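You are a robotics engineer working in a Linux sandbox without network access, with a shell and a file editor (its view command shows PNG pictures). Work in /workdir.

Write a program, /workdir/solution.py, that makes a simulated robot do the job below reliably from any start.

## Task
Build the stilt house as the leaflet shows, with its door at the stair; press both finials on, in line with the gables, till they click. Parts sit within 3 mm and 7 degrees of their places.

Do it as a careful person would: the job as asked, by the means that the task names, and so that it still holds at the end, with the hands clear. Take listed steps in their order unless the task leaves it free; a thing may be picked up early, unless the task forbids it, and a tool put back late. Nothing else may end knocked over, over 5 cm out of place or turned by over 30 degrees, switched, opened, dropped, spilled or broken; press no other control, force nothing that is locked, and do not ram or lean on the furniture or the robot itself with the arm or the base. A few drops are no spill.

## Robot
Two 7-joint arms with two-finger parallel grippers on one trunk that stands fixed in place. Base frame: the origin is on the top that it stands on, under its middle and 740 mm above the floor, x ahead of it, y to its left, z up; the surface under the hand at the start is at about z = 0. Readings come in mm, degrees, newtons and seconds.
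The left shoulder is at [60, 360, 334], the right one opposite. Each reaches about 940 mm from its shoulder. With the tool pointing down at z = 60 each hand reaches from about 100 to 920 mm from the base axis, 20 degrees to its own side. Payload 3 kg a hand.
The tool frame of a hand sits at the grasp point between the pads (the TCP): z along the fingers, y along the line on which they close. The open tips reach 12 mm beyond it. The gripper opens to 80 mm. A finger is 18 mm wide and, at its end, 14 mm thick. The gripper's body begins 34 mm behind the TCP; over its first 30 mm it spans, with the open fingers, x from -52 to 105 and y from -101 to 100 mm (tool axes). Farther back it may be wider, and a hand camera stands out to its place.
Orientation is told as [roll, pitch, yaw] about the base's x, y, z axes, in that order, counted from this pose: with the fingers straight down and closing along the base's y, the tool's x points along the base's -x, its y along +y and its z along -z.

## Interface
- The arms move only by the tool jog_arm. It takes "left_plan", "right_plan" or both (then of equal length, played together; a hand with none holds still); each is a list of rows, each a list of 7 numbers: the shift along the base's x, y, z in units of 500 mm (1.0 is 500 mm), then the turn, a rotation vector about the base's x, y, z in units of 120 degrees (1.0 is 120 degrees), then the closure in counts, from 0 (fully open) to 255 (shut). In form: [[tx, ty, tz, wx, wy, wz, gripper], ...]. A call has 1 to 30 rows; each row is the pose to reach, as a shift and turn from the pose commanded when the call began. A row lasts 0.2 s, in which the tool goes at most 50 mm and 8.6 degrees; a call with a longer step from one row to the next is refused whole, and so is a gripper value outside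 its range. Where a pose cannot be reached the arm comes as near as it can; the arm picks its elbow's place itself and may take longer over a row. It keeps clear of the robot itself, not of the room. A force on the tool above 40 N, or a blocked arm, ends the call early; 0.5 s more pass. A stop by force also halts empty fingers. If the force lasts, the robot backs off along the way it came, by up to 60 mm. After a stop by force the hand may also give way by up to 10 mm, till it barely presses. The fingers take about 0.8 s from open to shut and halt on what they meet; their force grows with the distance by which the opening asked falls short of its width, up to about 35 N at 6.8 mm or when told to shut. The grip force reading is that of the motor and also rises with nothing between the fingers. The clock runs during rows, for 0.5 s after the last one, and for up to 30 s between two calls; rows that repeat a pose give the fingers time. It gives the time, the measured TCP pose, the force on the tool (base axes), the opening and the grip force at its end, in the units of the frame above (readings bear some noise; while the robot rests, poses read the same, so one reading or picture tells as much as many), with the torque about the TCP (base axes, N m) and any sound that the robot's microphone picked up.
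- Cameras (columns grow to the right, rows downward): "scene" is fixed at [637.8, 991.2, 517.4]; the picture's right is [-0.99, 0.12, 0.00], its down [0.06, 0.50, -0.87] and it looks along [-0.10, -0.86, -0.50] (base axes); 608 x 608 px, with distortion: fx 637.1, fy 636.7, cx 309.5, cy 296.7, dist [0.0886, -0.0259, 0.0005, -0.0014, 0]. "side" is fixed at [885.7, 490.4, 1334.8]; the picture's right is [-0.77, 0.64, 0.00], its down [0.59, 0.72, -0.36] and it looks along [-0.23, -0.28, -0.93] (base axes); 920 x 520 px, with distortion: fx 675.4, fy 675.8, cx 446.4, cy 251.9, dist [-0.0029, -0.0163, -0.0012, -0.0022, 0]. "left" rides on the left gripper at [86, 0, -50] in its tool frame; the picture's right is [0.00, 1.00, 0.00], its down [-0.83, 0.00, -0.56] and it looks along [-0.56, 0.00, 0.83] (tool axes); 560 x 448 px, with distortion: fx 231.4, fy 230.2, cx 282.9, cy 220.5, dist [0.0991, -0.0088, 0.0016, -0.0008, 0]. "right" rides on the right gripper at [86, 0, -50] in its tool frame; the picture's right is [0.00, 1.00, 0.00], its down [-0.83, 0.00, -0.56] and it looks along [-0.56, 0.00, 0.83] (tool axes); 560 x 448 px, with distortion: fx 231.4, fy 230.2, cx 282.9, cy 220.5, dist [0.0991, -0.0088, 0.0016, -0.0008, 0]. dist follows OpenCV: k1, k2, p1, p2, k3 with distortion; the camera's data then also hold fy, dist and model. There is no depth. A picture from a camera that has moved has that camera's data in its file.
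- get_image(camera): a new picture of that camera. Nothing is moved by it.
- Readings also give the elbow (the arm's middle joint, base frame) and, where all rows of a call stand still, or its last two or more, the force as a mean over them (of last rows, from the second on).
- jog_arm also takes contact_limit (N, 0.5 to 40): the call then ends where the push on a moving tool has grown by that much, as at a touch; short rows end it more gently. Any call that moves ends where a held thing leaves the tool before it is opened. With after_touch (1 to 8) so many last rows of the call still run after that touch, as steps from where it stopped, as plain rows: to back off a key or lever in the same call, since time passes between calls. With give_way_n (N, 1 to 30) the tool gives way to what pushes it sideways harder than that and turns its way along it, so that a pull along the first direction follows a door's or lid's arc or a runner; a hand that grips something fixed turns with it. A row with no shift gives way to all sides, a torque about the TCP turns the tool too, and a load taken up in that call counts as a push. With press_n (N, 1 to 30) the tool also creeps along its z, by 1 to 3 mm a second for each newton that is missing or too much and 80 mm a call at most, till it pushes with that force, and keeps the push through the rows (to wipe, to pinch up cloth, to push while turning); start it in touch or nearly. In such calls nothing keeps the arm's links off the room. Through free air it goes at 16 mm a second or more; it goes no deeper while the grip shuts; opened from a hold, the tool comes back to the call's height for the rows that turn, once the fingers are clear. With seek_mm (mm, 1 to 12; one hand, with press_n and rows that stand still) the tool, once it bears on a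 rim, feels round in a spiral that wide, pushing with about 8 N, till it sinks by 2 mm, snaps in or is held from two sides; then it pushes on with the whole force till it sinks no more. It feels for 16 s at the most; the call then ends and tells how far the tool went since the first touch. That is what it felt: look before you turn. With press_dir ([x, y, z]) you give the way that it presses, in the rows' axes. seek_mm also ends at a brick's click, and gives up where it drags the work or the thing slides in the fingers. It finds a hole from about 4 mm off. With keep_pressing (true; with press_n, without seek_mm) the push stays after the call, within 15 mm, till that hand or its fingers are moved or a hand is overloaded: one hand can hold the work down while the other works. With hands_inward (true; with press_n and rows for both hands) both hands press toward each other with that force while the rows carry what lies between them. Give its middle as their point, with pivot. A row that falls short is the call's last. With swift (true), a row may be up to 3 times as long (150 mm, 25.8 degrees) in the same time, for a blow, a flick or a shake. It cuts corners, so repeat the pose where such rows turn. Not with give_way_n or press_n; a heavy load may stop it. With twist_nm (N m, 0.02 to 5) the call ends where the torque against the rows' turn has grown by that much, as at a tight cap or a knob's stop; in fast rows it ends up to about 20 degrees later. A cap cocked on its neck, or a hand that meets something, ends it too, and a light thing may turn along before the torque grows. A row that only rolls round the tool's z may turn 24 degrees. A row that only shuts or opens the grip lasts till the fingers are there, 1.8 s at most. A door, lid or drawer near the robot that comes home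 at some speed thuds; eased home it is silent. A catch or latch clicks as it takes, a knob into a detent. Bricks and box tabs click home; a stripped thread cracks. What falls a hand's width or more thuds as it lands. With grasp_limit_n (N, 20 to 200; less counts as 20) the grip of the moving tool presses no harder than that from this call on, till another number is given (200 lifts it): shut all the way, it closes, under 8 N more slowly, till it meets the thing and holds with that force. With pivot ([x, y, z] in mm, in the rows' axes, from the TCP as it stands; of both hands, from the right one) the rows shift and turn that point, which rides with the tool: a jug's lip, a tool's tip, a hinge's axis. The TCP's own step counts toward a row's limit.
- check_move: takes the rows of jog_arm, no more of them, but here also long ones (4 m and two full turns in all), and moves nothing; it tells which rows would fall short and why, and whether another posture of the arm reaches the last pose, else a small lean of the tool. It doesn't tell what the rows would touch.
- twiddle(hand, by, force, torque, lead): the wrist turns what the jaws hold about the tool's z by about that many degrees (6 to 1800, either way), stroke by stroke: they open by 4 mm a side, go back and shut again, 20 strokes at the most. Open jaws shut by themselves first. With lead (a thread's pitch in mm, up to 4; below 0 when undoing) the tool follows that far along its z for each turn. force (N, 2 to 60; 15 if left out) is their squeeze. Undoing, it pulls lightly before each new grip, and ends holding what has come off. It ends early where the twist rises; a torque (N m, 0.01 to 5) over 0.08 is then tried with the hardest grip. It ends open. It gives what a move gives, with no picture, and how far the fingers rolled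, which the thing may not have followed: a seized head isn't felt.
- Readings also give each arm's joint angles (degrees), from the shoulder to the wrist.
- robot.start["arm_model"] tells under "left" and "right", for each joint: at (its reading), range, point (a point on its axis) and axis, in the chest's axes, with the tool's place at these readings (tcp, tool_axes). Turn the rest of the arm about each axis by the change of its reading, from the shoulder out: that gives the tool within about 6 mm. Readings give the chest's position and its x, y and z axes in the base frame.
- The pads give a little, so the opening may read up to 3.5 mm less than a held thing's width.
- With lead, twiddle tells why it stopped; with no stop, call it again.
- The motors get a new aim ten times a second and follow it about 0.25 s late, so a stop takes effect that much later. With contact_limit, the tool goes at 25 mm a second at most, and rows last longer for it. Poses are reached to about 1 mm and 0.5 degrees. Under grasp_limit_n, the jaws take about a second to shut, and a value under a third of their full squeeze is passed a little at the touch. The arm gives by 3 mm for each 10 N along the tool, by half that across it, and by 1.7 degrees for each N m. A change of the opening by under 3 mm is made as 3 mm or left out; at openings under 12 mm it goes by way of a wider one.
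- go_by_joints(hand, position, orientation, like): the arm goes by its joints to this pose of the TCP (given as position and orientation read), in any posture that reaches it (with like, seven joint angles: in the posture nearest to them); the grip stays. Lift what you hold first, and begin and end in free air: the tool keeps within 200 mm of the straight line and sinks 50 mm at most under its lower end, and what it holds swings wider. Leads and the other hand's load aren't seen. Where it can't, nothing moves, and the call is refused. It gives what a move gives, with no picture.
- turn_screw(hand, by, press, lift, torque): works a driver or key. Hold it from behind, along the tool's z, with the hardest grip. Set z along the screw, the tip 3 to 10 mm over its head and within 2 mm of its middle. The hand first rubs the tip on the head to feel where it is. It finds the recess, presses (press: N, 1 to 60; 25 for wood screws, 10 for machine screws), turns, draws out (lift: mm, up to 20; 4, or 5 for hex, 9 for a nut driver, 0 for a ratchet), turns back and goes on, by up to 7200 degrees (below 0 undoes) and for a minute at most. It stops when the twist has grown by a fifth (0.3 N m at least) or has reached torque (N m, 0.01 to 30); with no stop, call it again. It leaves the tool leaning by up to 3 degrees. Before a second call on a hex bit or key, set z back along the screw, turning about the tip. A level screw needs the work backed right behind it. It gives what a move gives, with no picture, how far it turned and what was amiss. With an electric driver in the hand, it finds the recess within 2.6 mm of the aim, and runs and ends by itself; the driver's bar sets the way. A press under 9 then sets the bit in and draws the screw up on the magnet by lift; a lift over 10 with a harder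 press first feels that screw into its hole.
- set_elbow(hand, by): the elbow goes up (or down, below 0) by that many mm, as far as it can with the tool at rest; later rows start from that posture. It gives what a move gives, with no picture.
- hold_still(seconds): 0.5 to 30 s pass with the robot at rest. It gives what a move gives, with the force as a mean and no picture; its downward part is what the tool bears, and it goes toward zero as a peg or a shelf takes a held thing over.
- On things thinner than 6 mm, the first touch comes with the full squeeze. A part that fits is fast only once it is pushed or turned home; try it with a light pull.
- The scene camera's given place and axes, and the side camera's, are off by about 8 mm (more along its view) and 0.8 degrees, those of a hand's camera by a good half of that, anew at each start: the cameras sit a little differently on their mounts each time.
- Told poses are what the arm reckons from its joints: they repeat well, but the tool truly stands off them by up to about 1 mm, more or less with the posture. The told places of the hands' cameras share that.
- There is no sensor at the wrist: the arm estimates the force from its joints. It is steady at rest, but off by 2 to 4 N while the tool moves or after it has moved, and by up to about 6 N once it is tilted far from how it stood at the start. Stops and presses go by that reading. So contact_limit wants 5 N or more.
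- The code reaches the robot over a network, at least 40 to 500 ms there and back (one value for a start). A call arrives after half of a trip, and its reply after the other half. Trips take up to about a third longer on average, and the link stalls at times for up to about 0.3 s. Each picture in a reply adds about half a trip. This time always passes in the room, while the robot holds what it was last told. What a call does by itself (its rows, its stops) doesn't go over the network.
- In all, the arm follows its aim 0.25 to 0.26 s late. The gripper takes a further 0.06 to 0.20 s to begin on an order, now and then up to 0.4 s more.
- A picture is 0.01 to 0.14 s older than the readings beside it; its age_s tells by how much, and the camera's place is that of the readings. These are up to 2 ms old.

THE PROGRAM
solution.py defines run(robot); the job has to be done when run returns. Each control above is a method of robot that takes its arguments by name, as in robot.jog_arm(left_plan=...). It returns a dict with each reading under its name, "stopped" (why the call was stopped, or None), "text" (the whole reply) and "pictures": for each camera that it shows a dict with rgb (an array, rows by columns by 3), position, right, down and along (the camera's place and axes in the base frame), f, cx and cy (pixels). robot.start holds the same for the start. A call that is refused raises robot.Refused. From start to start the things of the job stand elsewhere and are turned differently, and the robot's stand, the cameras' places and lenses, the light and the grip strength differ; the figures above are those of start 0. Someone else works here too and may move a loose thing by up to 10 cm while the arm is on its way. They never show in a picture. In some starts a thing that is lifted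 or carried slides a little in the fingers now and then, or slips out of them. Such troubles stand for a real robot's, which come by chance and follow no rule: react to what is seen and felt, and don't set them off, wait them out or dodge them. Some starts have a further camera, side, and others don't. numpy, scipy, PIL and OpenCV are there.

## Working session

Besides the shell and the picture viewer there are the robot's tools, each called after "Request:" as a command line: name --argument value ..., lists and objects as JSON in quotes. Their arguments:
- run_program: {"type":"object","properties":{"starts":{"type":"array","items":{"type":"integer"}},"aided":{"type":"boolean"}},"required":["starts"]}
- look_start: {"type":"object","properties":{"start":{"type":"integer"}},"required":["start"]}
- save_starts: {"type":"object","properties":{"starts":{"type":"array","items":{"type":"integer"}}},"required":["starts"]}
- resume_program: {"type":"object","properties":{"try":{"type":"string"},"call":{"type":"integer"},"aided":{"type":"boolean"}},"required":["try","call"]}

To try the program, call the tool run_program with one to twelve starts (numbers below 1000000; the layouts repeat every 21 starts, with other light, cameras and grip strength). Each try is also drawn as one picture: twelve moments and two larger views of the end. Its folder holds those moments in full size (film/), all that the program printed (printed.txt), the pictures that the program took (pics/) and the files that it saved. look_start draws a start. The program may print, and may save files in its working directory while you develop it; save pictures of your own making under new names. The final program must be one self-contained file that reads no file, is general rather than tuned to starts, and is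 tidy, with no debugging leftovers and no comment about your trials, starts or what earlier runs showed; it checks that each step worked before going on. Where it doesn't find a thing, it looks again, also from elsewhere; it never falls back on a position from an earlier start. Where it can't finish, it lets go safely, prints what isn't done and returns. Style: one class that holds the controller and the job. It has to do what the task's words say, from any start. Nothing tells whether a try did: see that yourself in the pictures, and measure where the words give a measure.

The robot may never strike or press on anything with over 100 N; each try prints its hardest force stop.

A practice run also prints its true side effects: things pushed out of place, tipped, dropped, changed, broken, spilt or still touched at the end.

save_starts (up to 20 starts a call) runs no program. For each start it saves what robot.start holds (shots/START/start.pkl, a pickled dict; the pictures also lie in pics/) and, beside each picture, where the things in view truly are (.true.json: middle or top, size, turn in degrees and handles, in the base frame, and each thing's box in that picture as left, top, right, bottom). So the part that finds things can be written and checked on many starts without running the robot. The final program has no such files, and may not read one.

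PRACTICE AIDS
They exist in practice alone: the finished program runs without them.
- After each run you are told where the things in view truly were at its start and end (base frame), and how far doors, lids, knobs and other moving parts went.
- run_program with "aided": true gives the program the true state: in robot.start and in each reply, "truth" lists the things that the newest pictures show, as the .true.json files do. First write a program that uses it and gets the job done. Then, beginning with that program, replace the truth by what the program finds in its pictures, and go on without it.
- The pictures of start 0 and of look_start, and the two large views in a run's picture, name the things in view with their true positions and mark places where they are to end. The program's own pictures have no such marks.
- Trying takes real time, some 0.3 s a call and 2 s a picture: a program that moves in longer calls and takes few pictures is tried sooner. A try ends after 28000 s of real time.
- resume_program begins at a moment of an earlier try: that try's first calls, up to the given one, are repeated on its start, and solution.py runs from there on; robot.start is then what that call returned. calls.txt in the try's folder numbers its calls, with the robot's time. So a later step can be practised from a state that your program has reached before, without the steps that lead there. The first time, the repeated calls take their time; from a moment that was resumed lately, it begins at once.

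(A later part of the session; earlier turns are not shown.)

View /workdir/v/a.png

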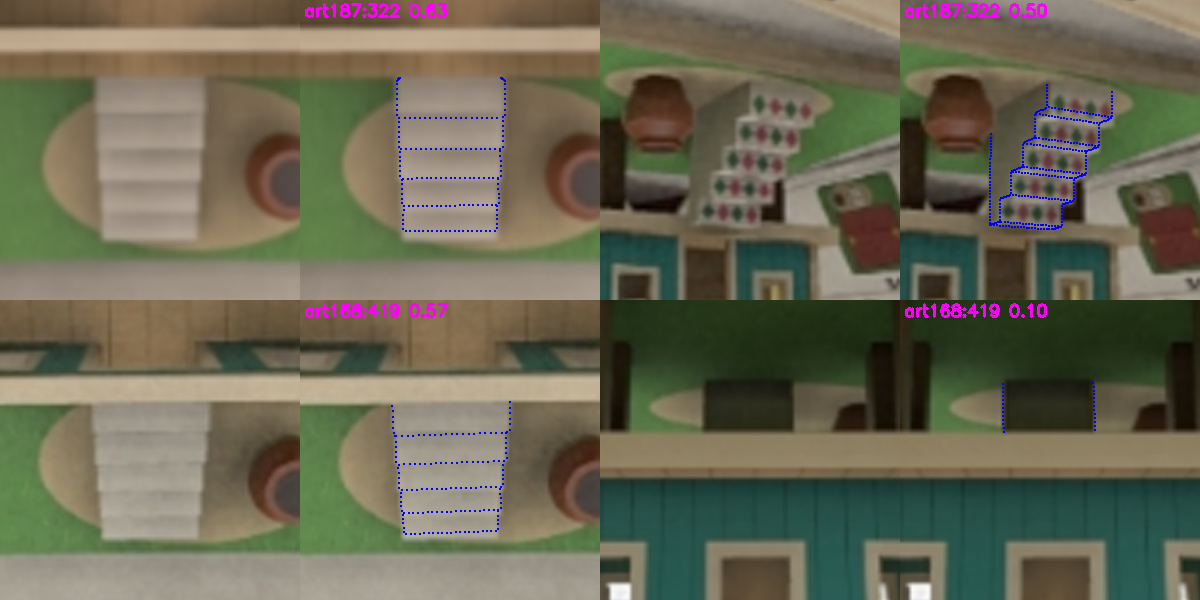

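```bash
cd /workdir/dev; cat > sb.py <<'E'
"""sb.py runs: seat checks, local fit against a wider search"""
from rp import *
import os
np.set_printoptions(precision=1,suppress=True)
KINDS=os.environ.get('KINDS','stair').split(',')
for name in sys.argv[1:]:
    run,R,SN=records(name); seen=set()
    for sn in SN:
        if sn[1]!='check_seat' or sn[2]['call'] in seen or not isinstance(sn[2]['subjects'][0],int): continue
        if sn[2]['things'][sn[2]['subjects'][0]]['kind'] not in KINDS: continue
        seen.add(sn[2]['call']); b,V,(t,)=snap(R,sn); seats=b.make_seats()
        if t.seat is None: continue
        seat=seats[t.seat]
        def off():
            s=inv(b.home(seat))@t.pose@b.nearest_twin(t,seat); return f'{norm(s[:3,3]):.1f} {s[2,3]:4.1f} {b.lean(s):.1f} mid {norm(b.carry(s,t.shape.middle)-t.shape.middle):.1f}'
        m0=b.merit(t,V); a=off(); turn=0 if t.kind=='jar' else 1; t0=time.time()
        m1=b.search_about(t,V,t.pose,b.spread(1.5,(3,3,2*turn)),b.spread(1.5,(2,2,3*turn)))
        print(t.kind[:6],name[-12:],sn[2]['call'],f'm{m0:.2f}',a,f' -> m{m1:.2f}',off(),f'{time.time()-t0:.1f}s',flush=True)
E
export OMP_NUM_THREADS=1 OPENBLAS_NUM_THREADS=1; ls ../runs | grep -E "^0(35|37|41)" | timeout 560 xargs -P2 -n3 python sb.py 2>&1 | sort -k4 | cut -c1-110
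```

```text
stair 037_start168 419 m0.48 2.4  1.7 3.1 mid 1.7  -> m0.67 5.1  3.3 6.0 mid 3.3 0.3s
stair 041_start187 322 m0.58 1.5  0.7 1.0 mid 1.2  -> m0.72 5.0  1.7 5.2 mid 2.6 0.3s
stair 037_start162 438 m0.64 0.4  0.4 0.1 mid 0.4  -> m0.64 0.4  0.3 0.1 mid 0.4 0.2s
stair 035_start151 334 m0.65 0.2  0.2 0.4 mid 0.4  -> m0.65 0.4  0.2 0.1 mid 0.5 0.2s
stair 041_start186 321 m0.66 0.5  0.0 0.2 mid 0.5  -> m0.65 0.9 -0.2 0.7 mid 0.7 0.2s
stair 035_start157 325 m0.66 0.9  0.2 0.5 mid 0.7  -> m0.64 0.9  0.5 0.4 mid 0.9 0.2s
stair 035_start158 311 m0.68 0.4  0.0 0.2 mid 0.5  -> m0.64 0.8  0.6 0.4 mid 0.8 0.3s
stair 041_start178 363 m0.68 0.4  0.1 0.4 mid 0.6  -> m0.68 0.5  0.0 0.7 mid 0.6 0.2s
stair 041_start193 301 m0.70 0.3  0.3 0.4 mid 0.3  -> m0.70 0.3 -0.2 0.2 mid 0.3 0.2s
stair 037_start166 356 m0.73 0.7  0.5 0.1 mid 0.7  -> m0.71 0.5  0.2 0.1 mid 0.5 0.3s
stair 041_start191 287 m0.75 0.5  0.5 0.3 mid 0.5  -> m0.75 0.5  0.4 0.1 mid 0.5 0.2s
stair 035_start156 293 m0.75 0.7  0.2 0.2 mid 0.6  -> m0.74 0.8  0.5 0.3 mid 0.7 0.2s
stair 037_start163 369 m0.76 0.4  0.4 1.2 mid 0.7  -> m0.75 0.6  0.5 1.2 mid 0.8 0.2s
stair 035_start152 289 m0.76 0.5  0.4 0.3 mid 0.5  -> m0.76 0.4  0.3 0.4 mid 0.4 0.2s
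stair 041_start195 433 m0.76 0.7  0.5 0.4 mid 0.7  -> m0.75 0.9  0.6 0.5 mid 0.8 0.2s
stair 035_start155 303 m0.76 0.7  0.6 0.1 mid 0.7  -> m0.76 0.9  0.7 0.1 mid 0.9 0.2s
stair 037_start170 409 m0.77 0.8  0.7 0.4 mid 0.9  -> m0.76 0.6  0.5 0.8 mid 0.6 0.2s
stair 041_start194 292 m0.78 0.5  0.2 0.4 mid 0.3  -> m0.76 0.4 -0.1 0.2 mid 0.4 0.2s
stair 035_start150 347 m0.78 0.6  0.4 0.6 mid 0.9  -> m0.77 0.6 -0.1 0.6 mid 0.6 0.2s
stair 035_start154 302 m0.79 0.4  0.0 0.5 mid 0.4  -> m0.78 0.6 -0.3 0.6 mid 0.7 0.2s
stair 037_start173 433 m0.79 0.9  0.3 0.8 mid 0.8  -> m0.76 0.8 -0.2 0.7 mid 0.6 0.2s
stair 037_start167 362 m0.80 0.5  0.3 0.3 mid 0.5  -> m0.76 0.7 -0.3 0.2 mid 0.6 0.2s
stair 041_start189 332 m0.80 0.7  0.4 0.3 mid 0.6  -> m0.79 0.8 -0.3 0.3 mid 0.7 0.2s
stair 035_start161 319 m0.81 0.3  0.2 0.2 mid 0.3  -> m0.80 0.6 -0.4 0.5 mid 0.5 0.2s
stair 041_start188 294 m0.81 0.4 -0.1 0.1 mid 0.4  -> m0.74 1.2 -1.0 0.4 mid 1.2 0.2s
stair 037_start171 463 m0.81 0.7  0.6 0.2 mid 0.6  -> m0.79 0.9  0.8 0.3 mid 0.9 0.2s
stair 041_start181 314 m0.81 0.8  0.3 0.1 mid 0.8  -> m0.73 1.2 -0.7 0.2 mid 1.1 0.2s
stair 035_start160 313 m0.82 0.4  0.3 0.0 mid 0.4  -> m0.71 0.9 -0.7 0.2 mid 0.8 0.3s
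stair 041_start192 329 m0.82 0.6  0.4 0.6 mid 0.5  -> m0.79 0.7 -0.1 0.5 mid 0.5 0.2s
stair 035_start153 317 m0.83 0.7  0.3 0.2 mid 0.7  -> m0.83 0.7  0.3 0.1 mid 0.7 0.2s
stair 037_start164 381 m0.84 0.9  0.5 0.1 mid 0.9  -> m0.83 1.3  0.8 0.1 mid 1.3 0.4s
stair 037_start169 472 m0.85 0.5  0.4 0.1 mid 0.5  -> m0.83 0.3  0.0 0.2 mid 0.2 0.2s
stair 041_start190 428 m0.86 0.4  0.2 0.4 mid 0.3  -> m0.83 0.5 -0.4 0.4 mid 0.4 0.2s
```

```bash
cd /workdir/dev; export OMP_NUM_THREADS=1 OPENBLAS_NUM_THREADS=1 KINDS="stilt,floor,window wall,door wall,gable,jar,roof,finial"; ls ../runs | grep -E "^0(32|33|35|37|41)" | timeout 570 xargs -P2 -n3 python sb.py > /tmp/sb.out 2>&1; wc -l /tmp/sb.out; sed 's/^door w/door/; s/m0/0/g' /tmp/sb.out | awk '{d=$11-$4; if (d>0.04 || $12>2.2 || $14>5) print}' | sort | cut -c1-110 | head -70
```

```text
945 /tmp/sb.out
door 037_start171 294 0.82 1.1 -0.1 0.2 mid 1.0  -> 0.57 2.4 -0.5 0.3 mid 2.3 0.1s
finial 032_start127 364 0.52 2.1  2.1 0.9 mid 2.1  -> 0.57 1.8  1.4 0.3 mid 1.8 0.2s
finial 032_start127 412 0.50 1.8  1.8 0.4 mid 1.9  -> 0.67 1.2  1.2 0.2 mid 1.2 0.4s
finial 032_start129 428 0.51 2.0  2.0 0.7 mid 2.0  -> 0.72 1.4  1.1 0.7 mid 1.3 0.3s
finial 032_start130 403 0.47 1.9  1.9 1.1 mid 1.9  -> 0.55 1.4  1.1 0.2 mid 1.4 0.3s
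finial 032_start131 343 0.49 2.4  2.2 2.1 mid 2.6  -> 0.53 1.9  1.4 1.9 mid 2.2 0.3s
finial 032_start131 389 0.45 2.2  2.2 1.6 mid 2.2  -> 0.53 1.9  1.6 1.6 mid 1.7 0.3s
finial 032_start134 385 0.68 1.7  1.7 0.5 mid 1.7  -> 0.76 1.5  1.5 0.7 mid 1.5 0.2s
finial 032_start136 434 0.52 1.8  1.7 1.9 mid 2.0  -> 0.62 1.3  0.9 0.7 mid 1.4 0.3s
finial 033_start139 604 0.56 2.3  2.0 1.4 mid 2.5  -> 0.65 1.9  1.5 1.2 mid 2.2 0.3s
finial 033_start139 611 0.44 2.0  1.8 0.6 mid 2.1  -> 0.62 1.0  0.3 3.6 mid 2.0 0.3s
finial 033_start139 660 0.45 2.1  2.1 0.9 mid 2.1  -> 0.53 1.8  1.3 2.7 mid 1.4 0.2s
finial 033_start140 473 0.57 2.0  1.8 1.5 mid 2.2  -> 0.68 1.6  1.5 1.0 mid 1.8 0.2s
finial 033_start142 551 0.38 0.9  0.5 0.8 mid 0.8  -> 0.55 3.4  0.5 1.1 mid 3.3 0.3s
finial 033_start146 490 0.51 2.4  2.4 0.8 mid 2.4  -> 0.55 2.3  1.9 1.5 mid 2.1 0.2s
finial 033_start147 586 0.46 1.9  1.9 1.6 mid 1.9  -> 0.57 1.8  1.4 0.9 mid 1.6 0.2s
finial 035_start150 436 0.55 2.2  1.9 2.6 mid 2.5  -> 0.63 1.5  1.2 2.2 mid 1.7 0.3s
finial 035_start151 425 0.51 2.1  2.0 0.4 mid 2.0  -> 0.68 1.4  1.3 0.1 mid 1.4 0.3s
finial 035_start152 338 0.49 2.0  2.0 0.7 mid 2.1  -> 0.53 1.8  1.2 0.7 mid 1.9 0.2s
finial 035_start152 385 0.47 2.2  2.2 1.3 mid 2.2  -> 0.59 1.6  1.5 0.5 mid 1.5 0.2s
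finial 035_start156 347 0.68 2.0  1.8 0.5 mid 2.0  -> 0.62 2.4  2.2 0.6 mid 2.5 0.3s
finial 035_start156 384 0.54 2.4  2.4 1.2 mid 2.4  -> 0.50 2.4  2.1 1.3 mid 2.3 0.3s
finial 035_start157 462 0.48 2.3  2.2 1.5 mid 2.2  -> 0.54 2.5  1.4 2.1 mid 2.0 0.3s
finial 035_start160 420 0.50 1.9  1.9 0.5 mid 1.9  -> 0.61 1.2  1.1 0.3 mid 1.2 0.2s
finial 037_start163 512 0.67 1.9  1.9 0.5 mid 1.9  -> 0.74 1.6  1.5 0.3 mid 1.6 0.2s
finial 037_start166 503 0.64 1.7  1.6 0.5 mid 1.7  -> 0.72 1.5  1.4 0.4 mid 1.5 0.2s
finial 037_start168 486 0.48 2.3  2.3 1.6 mid 2.3  -> 0.68 1.7  1.5 0.6 mid 1.6 0.2s
finial 037_start169 522 0.65 1.9  1.7 0.3 mid 1.9  -> 0.71 1.5  1.2 0.3 mid 1.4 0.2s
finial 037_start171 574 0.50 2.4  2.3 0.7 mid 2.4  -> 0.61 1.3  1.3 0.2 mid 1.3 0.2s
finial 041_start178 507 0.49 2.0  1.9 2.1 mid 2.2  -> 0.58 1.3  1.3 0.7 mid 1.3 0.2s
finial 041_start181 368 0.72 2.0  1.7 0.5 mid 2.0  -> 0.74 2.5  2.2 0.1 mid 2.5 0.3s
finial 041_start181 418 0.50 2.6  2.5 1.3 mid 2.6  -> 0.59 1.5  1.4 0.8 mid 1.5 0.2s
finial 041_start188 406 0.54 2.5  2.5 0.9 mid 2.5  -> 0.47 2.3  2.0 0.3 mid 2.4 0.2s
finial 041_start189 404 0.64 1.8  1.7 0.1 mid 1.8  -> 0.68 1.7  1.4 0.4 mid 1.7 0.2s
finial 041_start191 334 0.55 1.8  1.8 0.3 mid 1.8  -> 0.60 1.5  1.5 0.3 mid 1.5 0.2s
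finial 041_start191 372 0.51 2.0  1.9 2.2 mid 2.1  -> 0.61 1.4  1.3 1.1 mid 1.3 0.2s
finial 041_start192 419 0.51 2.2  2.2 0.5 mid 2.2  -> 0.59 1.2  1.2 0.3 mid 1.2 0.3s
finial 041_start193 390 0.56 2.1  2.0 1.2 mid 2.0  -> 0.59 2.3  1.7 0.8 mid 2.1 0.2s
finial 041_start194 357 0.57 2.2  2.1 1.0 mid 2.2  -> 0.61 1.5  1.4 0.3 mid 1.5 0.3s
gable 033_start139 333 0.57 0.8  0.6 0.5 mid 0.6  -> 0.49 2.4  1.3 1.6 mid 1.6 0.2s
gable 033_start141 405 0.79 0.9 -0.2 0.9 mid 0.3  -> 0.65 2.5  0.1 1.2 mid 1.6 0.2s
gable 035_start151 264 0.78 1.1 -0.8 0.2 mid 1.2  -> 0.61 2.5 -1.4 0.2 mid 2.5 0.2s
gable 035_start151 287 0.83 0.5 -0.4 0.3 mid 0.7  -> 0.55 2.8 -1.8 0.2 mid 2.7 0.2s
gable 041_start193 254 0.82 0.5 -0.5 0.1 mid 0.5  -> 0.47 2.4 -1.5 0.4 mid 2.6 0.2s
jar 033_start147 470 0.62 0.6 -0.0 0.6 mid 0.5  -> 0.67 1.3 -0.6 0.9 mid 1.0 0.3s
stilt 032_start133 65 0.70 0.9  0.7 0.2 mid 0.8  -> 0.64 2.3  1.5 0.7 mid 2.0 0.3s
stilt 032_start133 89 0.70 0.8  0.5 0.3 mid 0.7  -> 0.63 2.4  1.2 1.1 mid 1.8 0.3s
stilt 033_start144 61 0.70 1.0  0.6 0.3 mid 0.8  -> 0.66 2.3  0.5 1.6 mid 1.4 0.3s
stilt 033_start144 83 0.66 0.9  0.9 0.5 mid 1.0  -> 0.58 2.3  1.4 0.4 mid 2.1 0.3s
stilt 033_start149 78 0.71 1.3  0.7 0.3 mid 1.1  -> 0.61 3.1  1.0 1.6 mid 2.1 0.3s
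stilt 035_start151 137 0.78 0.3  0.2 0.0 mid 0.3  -> 0.70 2.5  0.7 1.5 mid 1.6 0.3s
stilt 037_start165 137 0.81 0.8  0.4 0.5 mid 0.6  -> 0.71 2.5  0.4 1.9 mid 1.3 0.3s
stilt 037_start165 64 0.74 0.2 -0.2 0.2 mid 0.3  -> 0.61 2.3 -0.7 1.1 mid 1.6 0.3s
stilt 037_start165 86 0.74 0.5 -0.0 0.4 mid 0.3  -> 0.60 2.3 -0.5 1.4 mid 1.5 0.3s
stilt 041_start186 115 0.75 0.9  0.6 0.4 mid 0.8  -> 0.68 2.5  1.0 1.3 mid 1.8 0.3s
stilt 041_start186 142 0.80 1.0  0.7 0.2 mid 0.9  -> 0.69 2.5  1.0 1.2 mid 1.8 0.3s
window 035_start151 213 0.80 0.7 -0.1 0.0 mid 0.7  -> 0.58 2.5  0.3 0.2 mid 2.5 0.1s
window 037_start168 250 0.18 0.5 -0.3 0.6 mid 0.5  -> 0.31 2.1  1.3 14.8 mid 5.7 0.3s
window 041_start193 183 0.84 0.9 -0.2 0.1 mid 0.8  -> 0.59 2.3  0.6 0.2 mid 2.2 0.1s
window 041_start195 222 0.84 0.8  0.8 0.2 mid 0.8  -> 0.55 2.3  2.3 0.3 mid 2.3 0.1s
```

```bash
cd /workdir; ls; wc -l src/*; cat dev/build.sh
```

```text
dev
pics
runs
shots
solution.py
src
start0
v
    79 src/p0_head.py
    74 src/p1_geometry.py
   252 src/p2_shapes.py
   125 src/p3_arm.py
    78 src/p4_motion.py
   247 src/p5_views.py
   225 src/p6_search.py
   228 src/p7_room.py
   451 src/p8_plan.py
   226 src/p90_stock.py
   332 src/p91_handle.py
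   249 src/p92_job.py
  2566 total
#!/bin/bash
# build.sh final | dev ["extra python" | file]
cd /workdir
cat $(ls src/p*.py | LC_ALL=C sort) > solution.py
if [ "$1" != final ]; then cat dev/harness.py >> solution.py; if [ -f "$2" ]; then cat "$2" >> solution.py; else echo -e "$2" >> solution.py; fi; fi
python -c "import solution"
```

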